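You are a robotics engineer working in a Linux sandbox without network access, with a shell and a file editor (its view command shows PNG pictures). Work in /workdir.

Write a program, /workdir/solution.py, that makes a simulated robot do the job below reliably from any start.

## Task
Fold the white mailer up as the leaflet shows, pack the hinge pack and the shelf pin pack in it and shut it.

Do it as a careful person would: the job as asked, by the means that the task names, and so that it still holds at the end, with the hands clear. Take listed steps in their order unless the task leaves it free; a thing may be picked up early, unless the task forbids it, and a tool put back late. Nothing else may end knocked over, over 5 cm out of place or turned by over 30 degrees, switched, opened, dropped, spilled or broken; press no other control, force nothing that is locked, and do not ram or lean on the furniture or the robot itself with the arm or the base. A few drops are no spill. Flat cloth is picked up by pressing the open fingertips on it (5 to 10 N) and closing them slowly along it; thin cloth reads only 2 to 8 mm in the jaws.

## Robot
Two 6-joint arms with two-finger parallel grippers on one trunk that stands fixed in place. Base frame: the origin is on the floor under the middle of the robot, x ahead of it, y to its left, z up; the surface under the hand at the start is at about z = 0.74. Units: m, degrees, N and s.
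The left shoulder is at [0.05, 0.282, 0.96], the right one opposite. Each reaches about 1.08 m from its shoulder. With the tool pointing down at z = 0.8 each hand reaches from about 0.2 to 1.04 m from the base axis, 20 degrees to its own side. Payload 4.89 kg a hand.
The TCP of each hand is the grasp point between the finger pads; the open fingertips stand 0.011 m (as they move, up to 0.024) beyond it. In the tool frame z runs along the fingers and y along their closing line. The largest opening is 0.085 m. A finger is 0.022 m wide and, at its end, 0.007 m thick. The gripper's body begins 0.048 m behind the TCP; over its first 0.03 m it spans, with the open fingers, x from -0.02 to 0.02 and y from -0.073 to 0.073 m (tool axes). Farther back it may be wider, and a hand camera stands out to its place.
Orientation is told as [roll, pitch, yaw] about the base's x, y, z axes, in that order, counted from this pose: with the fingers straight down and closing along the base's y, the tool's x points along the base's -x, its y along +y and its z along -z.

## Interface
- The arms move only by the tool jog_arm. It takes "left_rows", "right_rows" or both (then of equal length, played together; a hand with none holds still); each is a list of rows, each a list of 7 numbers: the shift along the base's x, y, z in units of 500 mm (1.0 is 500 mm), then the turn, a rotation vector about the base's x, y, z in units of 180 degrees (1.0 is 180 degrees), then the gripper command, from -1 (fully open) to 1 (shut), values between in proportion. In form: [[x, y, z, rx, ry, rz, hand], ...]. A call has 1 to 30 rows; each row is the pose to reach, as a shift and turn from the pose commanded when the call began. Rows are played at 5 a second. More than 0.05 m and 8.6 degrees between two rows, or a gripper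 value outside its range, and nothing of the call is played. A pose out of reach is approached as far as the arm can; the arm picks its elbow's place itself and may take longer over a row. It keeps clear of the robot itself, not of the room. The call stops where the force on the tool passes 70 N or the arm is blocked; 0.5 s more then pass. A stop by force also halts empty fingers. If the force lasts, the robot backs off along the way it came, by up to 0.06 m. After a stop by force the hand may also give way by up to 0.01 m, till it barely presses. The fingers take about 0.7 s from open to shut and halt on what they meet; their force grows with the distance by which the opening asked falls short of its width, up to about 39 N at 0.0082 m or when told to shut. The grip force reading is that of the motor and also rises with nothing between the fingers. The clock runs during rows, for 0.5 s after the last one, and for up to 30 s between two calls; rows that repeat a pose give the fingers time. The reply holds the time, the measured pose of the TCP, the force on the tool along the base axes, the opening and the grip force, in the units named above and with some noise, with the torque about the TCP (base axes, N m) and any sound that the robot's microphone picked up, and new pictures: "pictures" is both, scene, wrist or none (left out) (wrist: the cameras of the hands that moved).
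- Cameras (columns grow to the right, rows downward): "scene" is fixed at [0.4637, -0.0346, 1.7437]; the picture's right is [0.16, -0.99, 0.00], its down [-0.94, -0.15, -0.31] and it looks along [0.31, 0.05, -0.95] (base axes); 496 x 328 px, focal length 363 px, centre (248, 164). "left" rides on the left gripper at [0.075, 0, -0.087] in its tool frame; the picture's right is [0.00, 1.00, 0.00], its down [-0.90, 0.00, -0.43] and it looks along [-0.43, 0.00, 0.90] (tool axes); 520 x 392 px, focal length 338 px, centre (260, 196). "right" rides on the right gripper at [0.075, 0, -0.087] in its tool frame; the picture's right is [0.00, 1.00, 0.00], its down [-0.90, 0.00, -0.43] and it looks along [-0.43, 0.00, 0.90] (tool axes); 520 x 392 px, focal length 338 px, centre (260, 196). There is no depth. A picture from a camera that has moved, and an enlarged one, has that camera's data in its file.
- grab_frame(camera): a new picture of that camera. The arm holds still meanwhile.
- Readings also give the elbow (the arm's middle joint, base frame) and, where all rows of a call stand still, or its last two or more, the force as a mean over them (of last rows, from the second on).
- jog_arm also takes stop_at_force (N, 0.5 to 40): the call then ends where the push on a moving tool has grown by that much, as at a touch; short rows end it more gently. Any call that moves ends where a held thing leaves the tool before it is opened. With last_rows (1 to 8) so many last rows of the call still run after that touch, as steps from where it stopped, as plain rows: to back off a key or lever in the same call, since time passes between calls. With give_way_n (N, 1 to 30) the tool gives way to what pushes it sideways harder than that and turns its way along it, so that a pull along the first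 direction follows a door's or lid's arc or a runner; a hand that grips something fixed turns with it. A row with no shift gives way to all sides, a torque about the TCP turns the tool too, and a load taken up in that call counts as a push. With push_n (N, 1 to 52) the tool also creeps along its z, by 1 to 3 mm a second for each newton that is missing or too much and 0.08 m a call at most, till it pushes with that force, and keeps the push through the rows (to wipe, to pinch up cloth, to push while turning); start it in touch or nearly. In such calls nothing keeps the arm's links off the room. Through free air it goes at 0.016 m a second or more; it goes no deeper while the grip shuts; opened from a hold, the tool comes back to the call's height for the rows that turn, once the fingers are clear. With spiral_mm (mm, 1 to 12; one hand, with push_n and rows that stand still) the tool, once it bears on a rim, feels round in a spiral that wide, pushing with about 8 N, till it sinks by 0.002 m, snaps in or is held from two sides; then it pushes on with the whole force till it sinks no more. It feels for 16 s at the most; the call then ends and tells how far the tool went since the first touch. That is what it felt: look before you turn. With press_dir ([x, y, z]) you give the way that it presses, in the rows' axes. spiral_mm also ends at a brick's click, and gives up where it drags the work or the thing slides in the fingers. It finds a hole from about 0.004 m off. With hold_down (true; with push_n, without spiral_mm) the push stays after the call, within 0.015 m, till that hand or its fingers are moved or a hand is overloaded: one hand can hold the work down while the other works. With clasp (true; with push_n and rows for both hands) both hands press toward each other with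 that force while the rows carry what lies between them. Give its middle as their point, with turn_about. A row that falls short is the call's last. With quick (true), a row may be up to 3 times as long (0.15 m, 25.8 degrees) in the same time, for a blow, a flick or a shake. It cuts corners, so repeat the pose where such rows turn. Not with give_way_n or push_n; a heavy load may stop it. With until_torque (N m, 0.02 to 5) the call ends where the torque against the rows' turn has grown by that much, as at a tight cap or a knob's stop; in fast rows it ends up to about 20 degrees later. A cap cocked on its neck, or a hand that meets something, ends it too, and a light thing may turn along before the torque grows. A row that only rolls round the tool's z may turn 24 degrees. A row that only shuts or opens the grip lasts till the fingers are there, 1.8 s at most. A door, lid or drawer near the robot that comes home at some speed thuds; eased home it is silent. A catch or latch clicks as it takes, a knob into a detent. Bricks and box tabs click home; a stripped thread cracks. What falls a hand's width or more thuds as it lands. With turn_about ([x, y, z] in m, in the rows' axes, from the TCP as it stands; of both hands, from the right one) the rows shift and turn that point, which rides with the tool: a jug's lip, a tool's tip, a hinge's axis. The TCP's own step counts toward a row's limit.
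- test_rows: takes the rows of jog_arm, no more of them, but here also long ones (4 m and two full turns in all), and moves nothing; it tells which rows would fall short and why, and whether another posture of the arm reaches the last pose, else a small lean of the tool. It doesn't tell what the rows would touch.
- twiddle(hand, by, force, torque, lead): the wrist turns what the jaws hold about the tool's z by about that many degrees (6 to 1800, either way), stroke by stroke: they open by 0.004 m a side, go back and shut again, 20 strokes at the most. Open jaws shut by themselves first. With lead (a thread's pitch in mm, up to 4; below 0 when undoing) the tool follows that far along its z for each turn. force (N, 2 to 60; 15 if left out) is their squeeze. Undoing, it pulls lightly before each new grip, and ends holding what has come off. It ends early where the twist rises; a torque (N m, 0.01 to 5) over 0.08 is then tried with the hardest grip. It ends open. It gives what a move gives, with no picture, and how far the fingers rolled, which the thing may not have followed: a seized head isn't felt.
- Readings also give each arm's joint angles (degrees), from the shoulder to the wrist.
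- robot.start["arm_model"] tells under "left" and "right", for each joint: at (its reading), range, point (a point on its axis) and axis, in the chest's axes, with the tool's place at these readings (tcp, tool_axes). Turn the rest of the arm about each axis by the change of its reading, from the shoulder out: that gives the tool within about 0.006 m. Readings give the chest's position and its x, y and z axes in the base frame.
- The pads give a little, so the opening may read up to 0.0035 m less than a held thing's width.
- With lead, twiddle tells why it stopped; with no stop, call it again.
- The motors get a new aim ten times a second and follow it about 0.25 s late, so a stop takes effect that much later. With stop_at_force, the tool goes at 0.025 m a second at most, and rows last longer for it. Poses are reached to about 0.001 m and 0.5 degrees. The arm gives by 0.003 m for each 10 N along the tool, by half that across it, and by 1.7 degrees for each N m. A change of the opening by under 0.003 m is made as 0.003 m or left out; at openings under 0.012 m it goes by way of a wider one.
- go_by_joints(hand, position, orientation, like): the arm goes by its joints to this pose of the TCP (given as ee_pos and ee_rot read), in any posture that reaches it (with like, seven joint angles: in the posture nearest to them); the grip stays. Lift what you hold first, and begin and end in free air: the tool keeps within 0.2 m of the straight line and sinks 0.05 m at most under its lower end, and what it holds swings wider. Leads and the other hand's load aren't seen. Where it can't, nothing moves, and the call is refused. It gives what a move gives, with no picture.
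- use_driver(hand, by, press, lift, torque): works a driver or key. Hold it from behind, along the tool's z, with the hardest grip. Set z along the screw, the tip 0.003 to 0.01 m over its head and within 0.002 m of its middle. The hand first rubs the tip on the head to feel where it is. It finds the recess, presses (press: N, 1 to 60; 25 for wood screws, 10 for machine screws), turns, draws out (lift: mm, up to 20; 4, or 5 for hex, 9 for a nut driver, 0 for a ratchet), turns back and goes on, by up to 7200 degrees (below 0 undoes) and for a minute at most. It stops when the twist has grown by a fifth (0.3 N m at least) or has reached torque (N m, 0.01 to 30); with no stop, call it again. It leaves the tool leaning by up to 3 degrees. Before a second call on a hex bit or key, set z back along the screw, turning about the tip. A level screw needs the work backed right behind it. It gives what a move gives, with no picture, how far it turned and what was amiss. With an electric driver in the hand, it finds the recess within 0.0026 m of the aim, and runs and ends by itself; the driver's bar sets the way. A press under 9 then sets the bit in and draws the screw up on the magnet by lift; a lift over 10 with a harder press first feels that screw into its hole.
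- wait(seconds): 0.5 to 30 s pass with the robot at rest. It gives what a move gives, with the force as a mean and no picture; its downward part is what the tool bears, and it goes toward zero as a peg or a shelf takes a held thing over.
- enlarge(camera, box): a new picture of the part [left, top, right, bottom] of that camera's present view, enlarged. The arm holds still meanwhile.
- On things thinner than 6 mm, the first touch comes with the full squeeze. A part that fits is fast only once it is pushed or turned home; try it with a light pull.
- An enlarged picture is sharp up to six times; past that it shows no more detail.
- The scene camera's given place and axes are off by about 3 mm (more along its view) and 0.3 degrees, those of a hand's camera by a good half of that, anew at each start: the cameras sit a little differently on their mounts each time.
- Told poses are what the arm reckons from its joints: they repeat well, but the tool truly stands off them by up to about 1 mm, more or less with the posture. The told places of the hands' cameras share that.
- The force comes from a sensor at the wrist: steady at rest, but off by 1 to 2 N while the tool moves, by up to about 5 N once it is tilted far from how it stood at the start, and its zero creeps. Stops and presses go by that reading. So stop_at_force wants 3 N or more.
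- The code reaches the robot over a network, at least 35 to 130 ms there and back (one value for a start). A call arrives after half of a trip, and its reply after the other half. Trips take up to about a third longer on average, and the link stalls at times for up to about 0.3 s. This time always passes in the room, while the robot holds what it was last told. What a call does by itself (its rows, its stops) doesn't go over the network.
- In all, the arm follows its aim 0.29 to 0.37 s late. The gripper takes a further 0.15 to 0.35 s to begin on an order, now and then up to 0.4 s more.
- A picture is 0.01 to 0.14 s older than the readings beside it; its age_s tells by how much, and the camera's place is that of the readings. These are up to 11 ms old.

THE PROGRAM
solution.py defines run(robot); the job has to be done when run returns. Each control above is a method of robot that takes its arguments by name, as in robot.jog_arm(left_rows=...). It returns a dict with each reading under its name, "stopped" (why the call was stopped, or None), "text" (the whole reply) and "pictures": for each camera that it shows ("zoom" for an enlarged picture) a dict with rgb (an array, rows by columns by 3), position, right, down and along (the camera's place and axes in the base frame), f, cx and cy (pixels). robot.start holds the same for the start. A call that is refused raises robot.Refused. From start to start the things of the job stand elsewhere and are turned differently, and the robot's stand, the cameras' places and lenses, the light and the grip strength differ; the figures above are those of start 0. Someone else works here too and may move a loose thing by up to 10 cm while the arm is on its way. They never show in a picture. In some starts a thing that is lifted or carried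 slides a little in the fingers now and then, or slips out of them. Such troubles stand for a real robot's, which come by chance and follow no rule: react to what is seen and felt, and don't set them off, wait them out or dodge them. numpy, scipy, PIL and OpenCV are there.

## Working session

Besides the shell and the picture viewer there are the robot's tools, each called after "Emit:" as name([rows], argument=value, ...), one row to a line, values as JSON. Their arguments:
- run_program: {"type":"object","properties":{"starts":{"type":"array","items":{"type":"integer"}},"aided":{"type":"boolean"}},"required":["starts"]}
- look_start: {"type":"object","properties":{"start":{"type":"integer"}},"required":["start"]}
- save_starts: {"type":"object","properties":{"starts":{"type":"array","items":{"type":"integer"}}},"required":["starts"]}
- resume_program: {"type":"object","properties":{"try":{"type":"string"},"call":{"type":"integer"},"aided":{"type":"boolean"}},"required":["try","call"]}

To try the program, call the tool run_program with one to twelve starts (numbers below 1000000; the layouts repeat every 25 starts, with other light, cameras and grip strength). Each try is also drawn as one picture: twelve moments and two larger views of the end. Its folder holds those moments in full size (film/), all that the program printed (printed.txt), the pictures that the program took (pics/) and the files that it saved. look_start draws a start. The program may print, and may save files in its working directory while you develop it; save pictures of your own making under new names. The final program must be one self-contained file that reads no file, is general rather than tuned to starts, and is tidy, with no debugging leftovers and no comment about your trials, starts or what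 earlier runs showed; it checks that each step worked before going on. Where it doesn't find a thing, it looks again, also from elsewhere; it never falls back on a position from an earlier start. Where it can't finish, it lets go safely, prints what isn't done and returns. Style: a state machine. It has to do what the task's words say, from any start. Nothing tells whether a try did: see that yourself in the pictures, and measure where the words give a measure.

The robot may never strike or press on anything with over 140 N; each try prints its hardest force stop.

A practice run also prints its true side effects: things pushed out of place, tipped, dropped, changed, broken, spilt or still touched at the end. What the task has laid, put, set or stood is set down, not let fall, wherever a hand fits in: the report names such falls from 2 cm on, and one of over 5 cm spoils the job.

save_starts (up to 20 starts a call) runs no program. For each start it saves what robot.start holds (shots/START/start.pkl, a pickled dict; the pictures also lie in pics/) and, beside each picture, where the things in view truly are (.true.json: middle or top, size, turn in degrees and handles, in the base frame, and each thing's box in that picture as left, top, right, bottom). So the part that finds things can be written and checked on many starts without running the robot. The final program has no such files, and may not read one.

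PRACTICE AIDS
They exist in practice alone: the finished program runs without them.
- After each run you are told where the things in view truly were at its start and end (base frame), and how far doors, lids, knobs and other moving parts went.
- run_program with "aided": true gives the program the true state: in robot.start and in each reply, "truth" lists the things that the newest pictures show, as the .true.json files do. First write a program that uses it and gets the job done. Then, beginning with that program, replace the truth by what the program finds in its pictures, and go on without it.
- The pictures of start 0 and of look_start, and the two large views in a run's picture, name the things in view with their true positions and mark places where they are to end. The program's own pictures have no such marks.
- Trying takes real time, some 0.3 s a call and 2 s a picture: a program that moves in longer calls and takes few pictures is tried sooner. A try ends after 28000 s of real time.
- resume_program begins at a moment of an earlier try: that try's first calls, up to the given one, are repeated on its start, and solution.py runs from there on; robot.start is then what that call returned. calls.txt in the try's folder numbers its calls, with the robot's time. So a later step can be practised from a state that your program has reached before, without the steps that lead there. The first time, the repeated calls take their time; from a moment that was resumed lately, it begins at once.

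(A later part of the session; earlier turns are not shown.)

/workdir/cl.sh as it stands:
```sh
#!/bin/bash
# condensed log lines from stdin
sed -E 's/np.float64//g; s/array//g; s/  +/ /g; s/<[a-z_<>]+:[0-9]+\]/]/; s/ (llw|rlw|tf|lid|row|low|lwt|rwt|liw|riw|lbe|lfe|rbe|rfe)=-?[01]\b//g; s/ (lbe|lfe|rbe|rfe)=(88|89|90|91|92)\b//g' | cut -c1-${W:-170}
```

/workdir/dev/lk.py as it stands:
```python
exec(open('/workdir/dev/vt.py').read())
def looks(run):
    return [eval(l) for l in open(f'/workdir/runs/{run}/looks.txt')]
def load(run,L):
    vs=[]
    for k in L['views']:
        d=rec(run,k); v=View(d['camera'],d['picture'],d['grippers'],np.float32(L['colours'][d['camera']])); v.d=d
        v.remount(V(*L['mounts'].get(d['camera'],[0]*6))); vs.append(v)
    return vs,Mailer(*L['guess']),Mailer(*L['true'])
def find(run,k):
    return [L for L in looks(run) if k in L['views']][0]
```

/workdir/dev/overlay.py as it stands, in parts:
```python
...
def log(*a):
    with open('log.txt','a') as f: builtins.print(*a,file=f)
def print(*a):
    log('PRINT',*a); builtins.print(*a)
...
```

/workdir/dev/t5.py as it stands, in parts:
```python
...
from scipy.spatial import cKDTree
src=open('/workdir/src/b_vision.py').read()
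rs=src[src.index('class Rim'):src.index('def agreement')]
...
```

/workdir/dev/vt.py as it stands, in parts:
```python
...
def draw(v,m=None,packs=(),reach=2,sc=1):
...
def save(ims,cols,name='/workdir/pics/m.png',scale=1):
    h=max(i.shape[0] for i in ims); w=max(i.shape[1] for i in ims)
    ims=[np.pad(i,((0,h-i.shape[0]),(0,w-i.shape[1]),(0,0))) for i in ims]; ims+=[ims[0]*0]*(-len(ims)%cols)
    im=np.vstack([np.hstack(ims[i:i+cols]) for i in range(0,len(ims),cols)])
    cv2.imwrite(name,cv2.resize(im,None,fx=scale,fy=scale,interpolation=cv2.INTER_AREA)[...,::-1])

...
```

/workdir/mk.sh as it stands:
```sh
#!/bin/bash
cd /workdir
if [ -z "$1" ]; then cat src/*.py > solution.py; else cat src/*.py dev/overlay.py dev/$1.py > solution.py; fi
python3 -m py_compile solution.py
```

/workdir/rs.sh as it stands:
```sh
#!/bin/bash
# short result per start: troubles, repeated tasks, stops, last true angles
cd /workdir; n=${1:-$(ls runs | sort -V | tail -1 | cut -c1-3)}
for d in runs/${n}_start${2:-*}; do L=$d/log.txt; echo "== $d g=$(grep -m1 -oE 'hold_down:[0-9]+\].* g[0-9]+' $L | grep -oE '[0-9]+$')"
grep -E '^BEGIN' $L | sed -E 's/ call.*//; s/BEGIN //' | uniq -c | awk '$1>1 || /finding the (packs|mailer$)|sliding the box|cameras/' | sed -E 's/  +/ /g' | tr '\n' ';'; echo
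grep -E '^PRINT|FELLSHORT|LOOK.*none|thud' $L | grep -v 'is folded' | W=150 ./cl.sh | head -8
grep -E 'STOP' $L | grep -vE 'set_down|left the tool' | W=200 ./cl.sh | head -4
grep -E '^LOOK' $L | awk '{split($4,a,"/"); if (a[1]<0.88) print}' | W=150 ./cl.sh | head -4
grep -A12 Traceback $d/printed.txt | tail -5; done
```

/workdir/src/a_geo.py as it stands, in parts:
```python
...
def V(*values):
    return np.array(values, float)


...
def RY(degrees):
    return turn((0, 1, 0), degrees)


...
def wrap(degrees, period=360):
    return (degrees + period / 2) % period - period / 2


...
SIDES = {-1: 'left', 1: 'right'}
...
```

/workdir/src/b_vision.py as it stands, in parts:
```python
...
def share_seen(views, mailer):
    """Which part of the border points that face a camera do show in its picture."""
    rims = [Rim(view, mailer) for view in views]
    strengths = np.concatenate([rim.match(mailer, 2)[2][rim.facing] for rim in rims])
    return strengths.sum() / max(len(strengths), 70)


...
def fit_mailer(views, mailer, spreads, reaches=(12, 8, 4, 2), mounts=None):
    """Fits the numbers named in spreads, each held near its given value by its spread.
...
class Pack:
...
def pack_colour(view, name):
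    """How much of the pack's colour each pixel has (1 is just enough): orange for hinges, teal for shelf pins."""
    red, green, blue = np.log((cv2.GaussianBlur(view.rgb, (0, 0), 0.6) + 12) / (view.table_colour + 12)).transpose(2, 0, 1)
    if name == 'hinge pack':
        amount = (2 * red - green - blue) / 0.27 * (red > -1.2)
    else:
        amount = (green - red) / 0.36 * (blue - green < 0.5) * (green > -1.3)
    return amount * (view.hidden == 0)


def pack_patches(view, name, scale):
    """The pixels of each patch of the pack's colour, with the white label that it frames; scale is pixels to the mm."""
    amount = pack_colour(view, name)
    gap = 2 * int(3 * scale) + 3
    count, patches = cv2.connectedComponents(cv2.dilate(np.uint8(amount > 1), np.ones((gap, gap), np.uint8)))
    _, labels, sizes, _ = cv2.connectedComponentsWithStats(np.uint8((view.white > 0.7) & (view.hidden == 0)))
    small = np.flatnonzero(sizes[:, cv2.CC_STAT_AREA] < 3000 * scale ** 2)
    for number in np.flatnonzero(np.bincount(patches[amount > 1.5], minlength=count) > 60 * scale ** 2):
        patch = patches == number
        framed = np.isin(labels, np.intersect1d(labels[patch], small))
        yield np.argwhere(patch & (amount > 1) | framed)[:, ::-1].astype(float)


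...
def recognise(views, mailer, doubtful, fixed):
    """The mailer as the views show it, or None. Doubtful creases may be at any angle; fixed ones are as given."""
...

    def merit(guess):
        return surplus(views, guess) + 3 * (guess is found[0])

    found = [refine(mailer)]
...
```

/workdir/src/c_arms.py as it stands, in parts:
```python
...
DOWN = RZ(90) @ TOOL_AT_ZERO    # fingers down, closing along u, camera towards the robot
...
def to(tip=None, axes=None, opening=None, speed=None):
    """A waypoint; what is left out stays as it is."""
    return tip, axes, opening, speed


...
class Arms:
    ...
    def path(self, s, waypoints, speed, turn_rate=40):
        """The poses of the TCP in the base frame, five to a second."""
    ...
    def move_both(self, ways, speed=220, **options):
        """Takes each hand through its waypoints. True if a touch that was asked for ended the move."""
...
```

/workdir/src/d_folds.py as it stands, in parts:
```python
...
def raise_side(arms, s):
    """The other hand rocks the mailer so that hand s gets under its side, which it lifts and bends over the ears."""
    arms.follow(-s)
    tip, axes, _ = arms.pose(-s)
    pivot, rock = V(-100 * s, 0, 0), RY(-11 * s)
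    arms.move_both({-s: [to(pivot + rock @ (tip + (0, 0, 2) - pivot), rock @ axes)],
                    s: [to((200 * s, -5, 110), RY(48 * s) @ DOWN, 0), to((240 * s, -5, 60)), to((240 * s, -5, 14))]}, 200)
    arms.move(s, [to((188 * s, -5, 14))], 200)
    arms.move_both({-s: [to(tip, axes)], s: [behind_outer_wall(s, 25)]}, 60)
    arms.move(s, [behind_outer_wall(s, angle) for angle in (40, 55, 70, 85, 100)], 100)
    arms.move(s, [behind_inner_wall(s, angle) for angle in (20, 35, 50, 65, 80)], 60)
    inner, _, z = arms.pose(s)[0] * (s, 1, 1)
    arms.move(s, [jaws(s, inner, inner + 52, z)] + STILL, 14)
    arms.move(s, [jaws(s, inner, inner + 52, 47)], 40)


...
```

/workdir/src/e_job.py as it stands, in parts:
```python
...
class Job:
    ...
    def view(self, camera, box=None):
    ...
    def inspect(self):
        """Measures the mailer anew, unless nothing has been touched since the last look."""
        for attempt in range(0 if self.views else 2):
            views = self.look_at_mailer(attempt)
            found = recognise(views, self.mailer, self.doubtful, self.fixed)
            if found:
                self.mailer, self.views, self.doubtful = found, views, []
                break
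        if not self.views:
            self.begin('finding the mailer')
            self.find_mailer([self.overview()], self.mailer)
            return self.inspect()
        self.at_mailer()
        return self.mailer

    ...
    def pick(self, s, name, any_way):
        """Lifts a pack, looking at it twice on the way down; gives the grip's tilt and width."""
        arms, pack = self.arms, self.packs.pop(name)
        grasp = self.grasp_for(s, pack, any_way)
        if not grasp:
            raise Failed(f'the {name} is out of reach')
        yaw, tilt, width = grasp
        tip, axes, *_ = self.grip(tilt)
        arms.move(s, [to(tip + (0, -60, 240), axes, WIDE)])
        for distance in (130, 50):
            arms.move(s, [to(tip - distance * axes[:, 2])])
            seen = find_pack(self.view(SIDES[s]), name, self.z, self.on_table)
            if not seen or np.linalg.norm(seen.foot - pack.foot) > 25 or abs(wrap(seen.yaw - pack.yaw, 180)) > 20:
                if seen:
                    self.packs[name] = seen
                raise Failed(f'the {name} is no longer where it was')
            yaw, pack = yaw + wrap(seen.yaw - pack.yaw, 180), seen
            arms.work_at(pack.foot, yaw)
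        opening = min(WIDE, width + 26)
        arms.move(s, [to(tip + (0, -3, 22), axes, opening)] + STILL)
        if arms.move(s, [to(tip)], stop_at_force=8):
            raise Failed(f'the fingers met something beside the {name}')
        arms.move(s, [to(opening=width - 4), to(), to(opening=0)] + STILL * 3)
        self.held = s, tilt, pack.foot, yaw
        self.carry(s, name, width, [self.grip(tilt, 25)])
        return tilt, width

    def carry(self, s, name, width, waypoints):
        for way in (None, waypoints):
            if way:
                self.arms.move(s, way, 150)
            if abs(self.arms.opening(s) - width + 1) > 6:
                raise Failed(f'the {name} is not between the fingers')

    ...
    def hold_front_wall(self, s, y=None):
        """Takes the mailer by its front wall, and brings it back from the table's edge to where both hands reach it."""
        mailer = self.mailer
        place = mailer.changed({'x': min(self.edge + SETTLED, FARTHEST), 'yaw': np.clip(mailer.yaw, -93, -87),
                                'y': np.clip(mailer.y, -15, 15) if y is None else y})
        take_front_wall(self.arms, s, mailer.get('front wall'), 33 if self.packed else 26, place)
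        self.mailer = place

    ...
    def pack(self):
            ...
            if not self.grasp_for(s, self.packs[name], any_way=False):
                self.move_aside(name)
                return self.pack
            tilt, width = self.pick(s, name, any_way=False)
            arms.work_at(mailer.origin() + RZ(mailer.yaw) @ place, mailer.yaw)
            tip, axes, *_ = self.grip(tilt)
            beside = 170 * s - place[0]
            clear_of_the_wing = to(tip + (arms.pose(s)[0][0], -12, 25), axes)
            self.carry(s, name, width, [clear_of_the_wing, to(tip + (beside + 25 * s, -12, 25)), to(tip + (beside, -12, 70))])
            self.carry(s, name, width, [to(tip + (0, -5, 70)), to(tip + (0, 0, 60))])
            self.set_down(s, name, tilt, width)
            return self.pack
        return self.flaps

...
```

```bash
cd /workdir && ./rs.sh 067; grep -E '^(LOOK|BEGIN)' runs/067_start45/log.txt | cut -c1-150; cat > dev/t6.py <<'EOF'
exec(open('/workdir/dev/lk.py').read())
run='067_start45'
Ls=looks(run); ims=[]
for L in Ls[:2]:
    vs,g,t=load(run,L); print(L['views'],L['guess'][:3],L['true'][:3],L['colours'])
    m=fit_mailer(vs,t,{'x':15,'y':15,'yaw':5},(6,3,2)); print(share_seen(vs,m),[share_seen([v],m) for v in vs],[v.full_step for v in vs])
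    ims+=[draw(v,m) for v in vs]
    ims+=[np.dstack([np.uint8(np.clip(v.pale*3+60,0,255))]*3) for v in vs[:1]]
save(ims,3)
EOF
python3 dev/t6.py
```

```text
== runs/067_start30 g=
 1 finding the packs; 5 sliding the blank to the edge;
LOOK [14, 15] 0.74/408 err [ 4.9 1.8 -0. ] guess [ 18.5 -16.2 -0.1] 
LOOK [16, 17] 0.80/419 err [ 5.4 2.5 -0.1] guess [-10.1 -5. 10. ] 
LOOK [18, 19] 0.84/398 err [ 3.5 -0.2 0.1] guess [ 5.9 4. -4. ] 
LOOK [20, 21] 0.84/400 err [ 5.2 2.3 -0.3] guess [ 1.9 -1. 3. ] 
== runs/067_start43 g=
 3 sliding the blank to the edge;
LOOK [12, 13] 0.84/470 err [ 1. -0. 0.] guess [ 22.4 -10.5 -0.2] 
LOOK [14, 15] 0.84/431 err [ 0.7 -0.4 -0.3] guess [-0.3 -6.9 5. ] 
LOOK [16, 17] 0.85/400 err [ 1.1 0.7 -0.2] guess [ 3.3 -6. 1. ] 
== runs/067_start44 g=
 1 finding the packs; 8 sliding the blank to the edge;
== runs/067_start45 g=
 5 finding the mailer;
LOOK [10, 11] none
LOOK [12, 13] none
LOOK [15, 16] none
LOOK [17, 18] none
LOOK [20, 21] none
LOOK [22, 23] none
LOOK [25, 26] none
LOOK [27, 28] none
== runs/067_start46 g=
 6 sliding the blank to the edge;
== runs/067_start48 g=
 6 sliding the blank to the edge;
LOOK [18, 19] 0.76/402 err [1.6 1.3 0.1] guess [-17.9 26.1 -26.4] 
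LOOK [20, 21] 0.84/397 err [ 2.4 4.4 -0.3] guess [4.8 5.9 5.1] 
LOOK [22, 23] 0.82/395 err [2.1 4.2 0.4] guess [1.3 0. 2. ] 
== runs/067_start49 g=
 4 sliding the blank to the edge;
BEGIN finding the mailer and the table call 0
BEGIN moving the hinge pack aside call 5
BEGIN moving the shelf pin pack aside call 20
LOOK [10, 11] none
LOOK [12, 13] none
BEGIN finding the mailer call 41
LOOK [15, 16] none
LOOK [17, 18] none
BEGIN finding the mailer call 49
LOOK [20, 21] none
LOOK [22, 23] none
BEGIN finding the mailer call 57
LOOK [25, 26] none
LOOK [27, 28] none
BEGIN finding the mailer call 65
LOOK [30, 31] none
LOOK [32, 33] none
BEGIN finding the mailer call 73
[10, 11] (758.9622927882297, 30.458826565635206, -66.00832321013465) (761.0, 31.0, -66.0) {'scene': [172.779296875, 139.93701171875, 101.236328125], 'left': [154.60546875, 122.14453125, 89.56640625], 'right': [157.732421875, 130.13671875, 98.78466796875]}
0.65678245 [np.float32(1.0), np.float32(0.31698)] [np.float32(21.46289), np.float32(19.452759)]
[12, 13] (758.9622927882297, 30.458826565635206, -66.00832321013465) (761.0, 31.0, -66.0) {'scene': [172.779296875, 139.93701171875, 101.236328125], 'left': [154.60546875, 122.14453125, 89.56640625], 'right': [157.732421875, 130.13671875, 98.78466796875]}
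0.66446507 [np.float32(0.9936218), np.float32(0.34761325)] [np.float32(21.46289), np.float32(19.452759)]
```

View /workdir/pics/m.png

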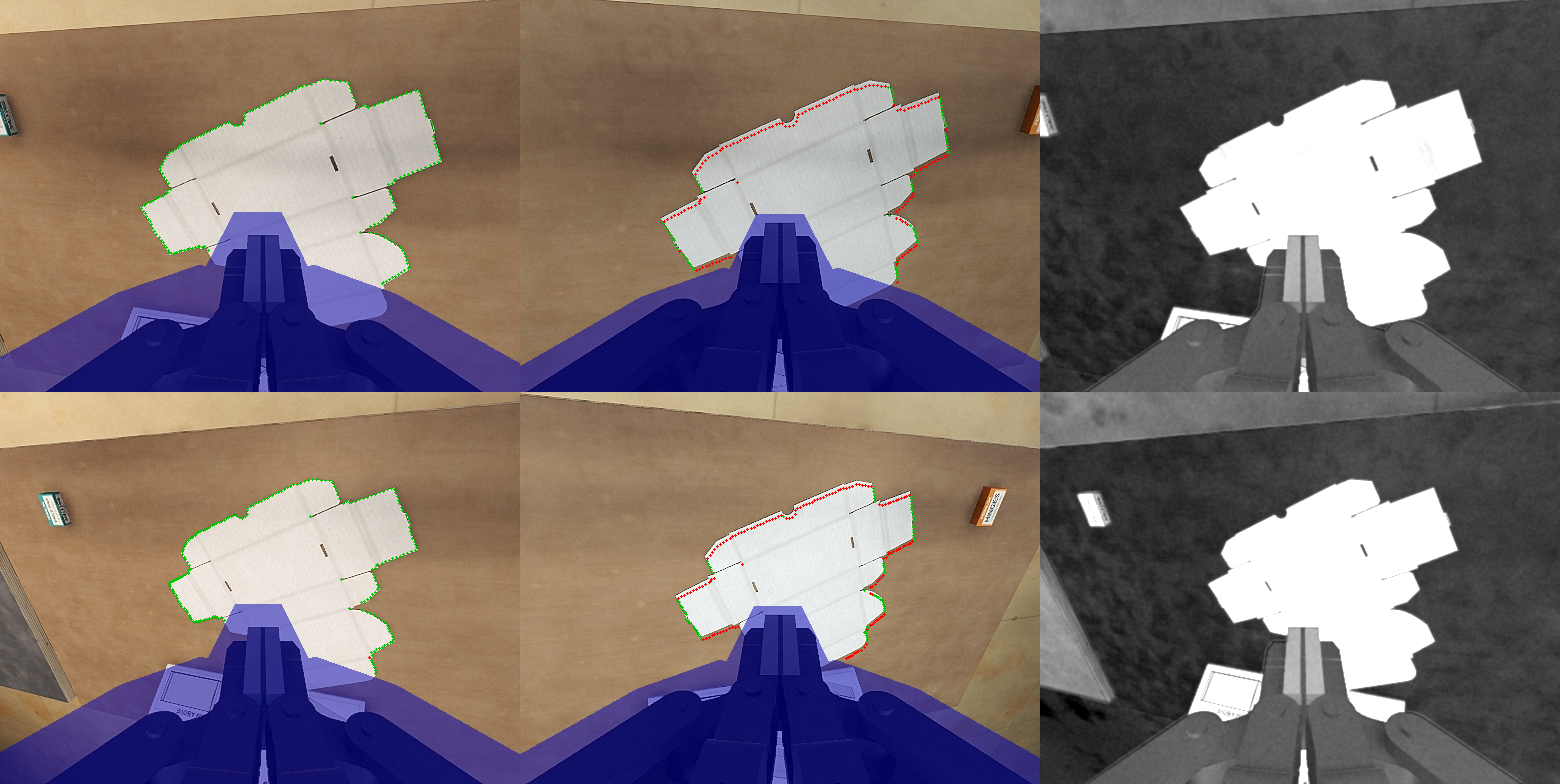

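```bash
cd /workdir && python3 - <<'EOF'
p='src/e_job.py'; s=open(p).read()
s=s.replace("""            found = recognise(views, self.mailer, self.doubtful, self.fixed)
""","""            # Until it is known how the cameras sit, their views need not agree with each other.
            found = recognise(views if self.mounts else [views[attempt]], self.mailer, self.doubtful, self.fixed)
""")
s=s.replace('''        """Takes the mailer by its front wall, and brings it back from the table's edge to where both hands reach it."""''','''        """Takes the mailer by its front wall and brings it from the table's edge to where both hands reach it."""''')
s=s.replace("""            self.carry(s, name, width, [clear_of_the_wing, to(tip + (beside + 25 * s, -12, 25)), to(tip + (beside, -12, 70))])
""","""            self.carry(s, name, width,
                       [clear_of_the_wing, to(tip + (beside + 25 * s, -12, 25)), to(tip + (beside, -12, 70))])
""")
open(p,'w').write(s)
p='src/b_vision.py'; s=open(p).read()
s=s.replace("""    red, green, blue = np.log((cv2.GaussianBlur(view.rgb, (0, 0), 0.6) + 12) / (view.table_colour + 12)).transpose(2, 0, 1)
""","""    tone = np.log((cv2.GaussianBlur(view.rgb, (0, 0), 0.6) + 12) / (view.table_colour + 12))
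    red, green, blue = tone.transpose(2, 0, 1)
""")
s=s.replace('''"""The pixels of each patch of the pack's colour, with the white label that it frames; scale is pixels to the mm."""''','''"""The pixels of each patch of the pack's colour, with the white label that it frames; scale is pixels per mm."""''')
s=s.replace('''    def merit(guess):
''','''    def merit(guess):
        """A close call goes to the folds that were expected."""
''')
open(p,'w').write(s)
p='src/d_folds.py'; s=open(p).read()
s=s.replace("""    arms.move_both({-s: [to(pivot + rock @ (tip + (0, 0, 2) - pivot), rock @ axes)],
                    s: [to((200 * s, -5, 110), RY(48 * s) @ DOWN, 0), to((240 * s, -5, 60)), to((240 * s, -5, 14))]}, 200)
""","""    down_beside = [to((200 * s, -5, 110), RY(48 * s) @ DOWN, 0), to((240 * s, -5, 60)), to((240 * s, -5, 14))]
    arms.move_both({-s: [to(pivot + rock @ (tip + (0, 0, 2) - pivot), rock @ axes)], s: down_beside}, 200)
""")
open(p,'w').write(s)
EOF
awk 'length>120 {print FILENAME": "FNR": "length}' src/*.py
cat > dev/t7.py <<'EOF'
exec(open('/workdir/dev/lk.py').read())
import sys,os
from multiprocessing import Pool
def one(a):
    run,L=a; vs,g,t=load(run,L); out=[]
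    for v in vs:
        m=recognise([v],g,L['doubtful'],set(L['fixed']))
        out.append((0,99,99,99) if m is None else (share_seen([v],m),m.x-t.x,m.y-t.y,wrap(m.yaw-t.yaw)))
    return run,L['views'],np.array(out)
jobs=[(os.path.basename(r),L) for p in sys.argv[1:] for r in sorted(glob.glob('/workdir/runs/'+p+'_*')) if os.path.exists(r+'/looks.txt') for L in looks(os.path.basename(r)) if not L['mounts']]
with Pool(2) as p: R=p.map(one,jobs)
A=np.array([r[2] for r in R]); print(len(A),'share min',np.sort(A[...,0].ravel())[:6]*100,'err max',abs(A[...,1:]).max((0,1)),'rms',A[...,1:].std((0,1)))
for r in R:
    if r[2][:,0].min()<0.9: print(r[0],r[1],r[2][:,0]*100)
EOF
python3 dev/t7.py 065 066 067
```

```text
111 share min [81.8 86.2 86.2 89.6 89.6 89.9] err max [5.6 4.6 0.8] rms [2.  1.6 0.3]
065_start11 [19, 20] [89.6 99.3]
066_start23 [12, 13] [86.2 97.5]
066_start23 [16, 17] [86.2 99.3]
067_start46 [14, 15] [89.9 99.6]
067_start46 [16, 17] [89.6 99.5]
067_start49 [14, 15] [ 81.8 100. ]
```

```bash
cd /workdir && cat > dev/t8.py <<'EOF'
exec(open('/workdir/dev/lk.py').read())
import sys,os
from multiprocessing import Pool
def one(run):
    Ls=looks(run); pre=[L for L in Ls if not L['mounts']]
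    if len(pre)==len(Ls) or not pre: return
    L=dict(pre[-1]); k=L['views'][-1]; L['views']=L['views']+[k+1,k+2]
    vs,g,t=load(run,L)
    m=recognise(vs[:1],g,[],set())
    mounts=dict.fromkeys(SIDES.values())
    m=fit_mailer(vs,m,{'x':20,'y':20,'yaw':10},mounts=mounts)
    return run,share_seen(vs,m),[round(float(share_seen([v],m)),2) for v in vs],V(m.x-t.x,m.y-t.y,wrap(m.yaw-t.yaw))
runs=[os.path.basename(r) for p in sys.argv[1:] for r in sorted(glob.glob('/workdir/runs/'+p+'_*')) if os.path.exists(r+'/looks.txt')]
with Pool(2) as p: R=[r for r in p.map(one,runs) if r]
for r in sorted(R,key=lambda r:r[1])[:6]: print(r[0],round(r[1],3),*r[2:])
E=np.array([r[3] for r in R]); print(len(R),E.mean(0),E.std(0),abs(E).max(0))
EOF
python3 dev/t8.py 059 062 065 066 067
```

```text
067_start49 0.935 [1.0, 1.0, 1.0, 0.71] [ 1.5 -0.6  0.1]
059_start24 0.971 [1.0, 1.0, 0.87, 1.0] [-1.1 -1.1 -0.4]
066_start23 0.998 [1.0, 0.99, 1.0, 1.0] [-0.5 -0.3 -0.4]
067_start44 0.998 [0.99, 1.0, 1.0, 1.0] [1.8 0.6 0.4]
065_start8 0.998 [0.99, 1.0, 1.0, 1.0] [ 2.   1.8 -0.2]
062_start3 0.998 [1.0, 1.0, 1.0, 1.0] [ 0.9 -0.2  0.3]
28 [-0.  -0.2  0.1] [1.  0.7 0.4] [2.  1.8 0.6]
```

```bash
cd /workdir && ./mk.sh vis && echo ok
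```

```text
ok
```

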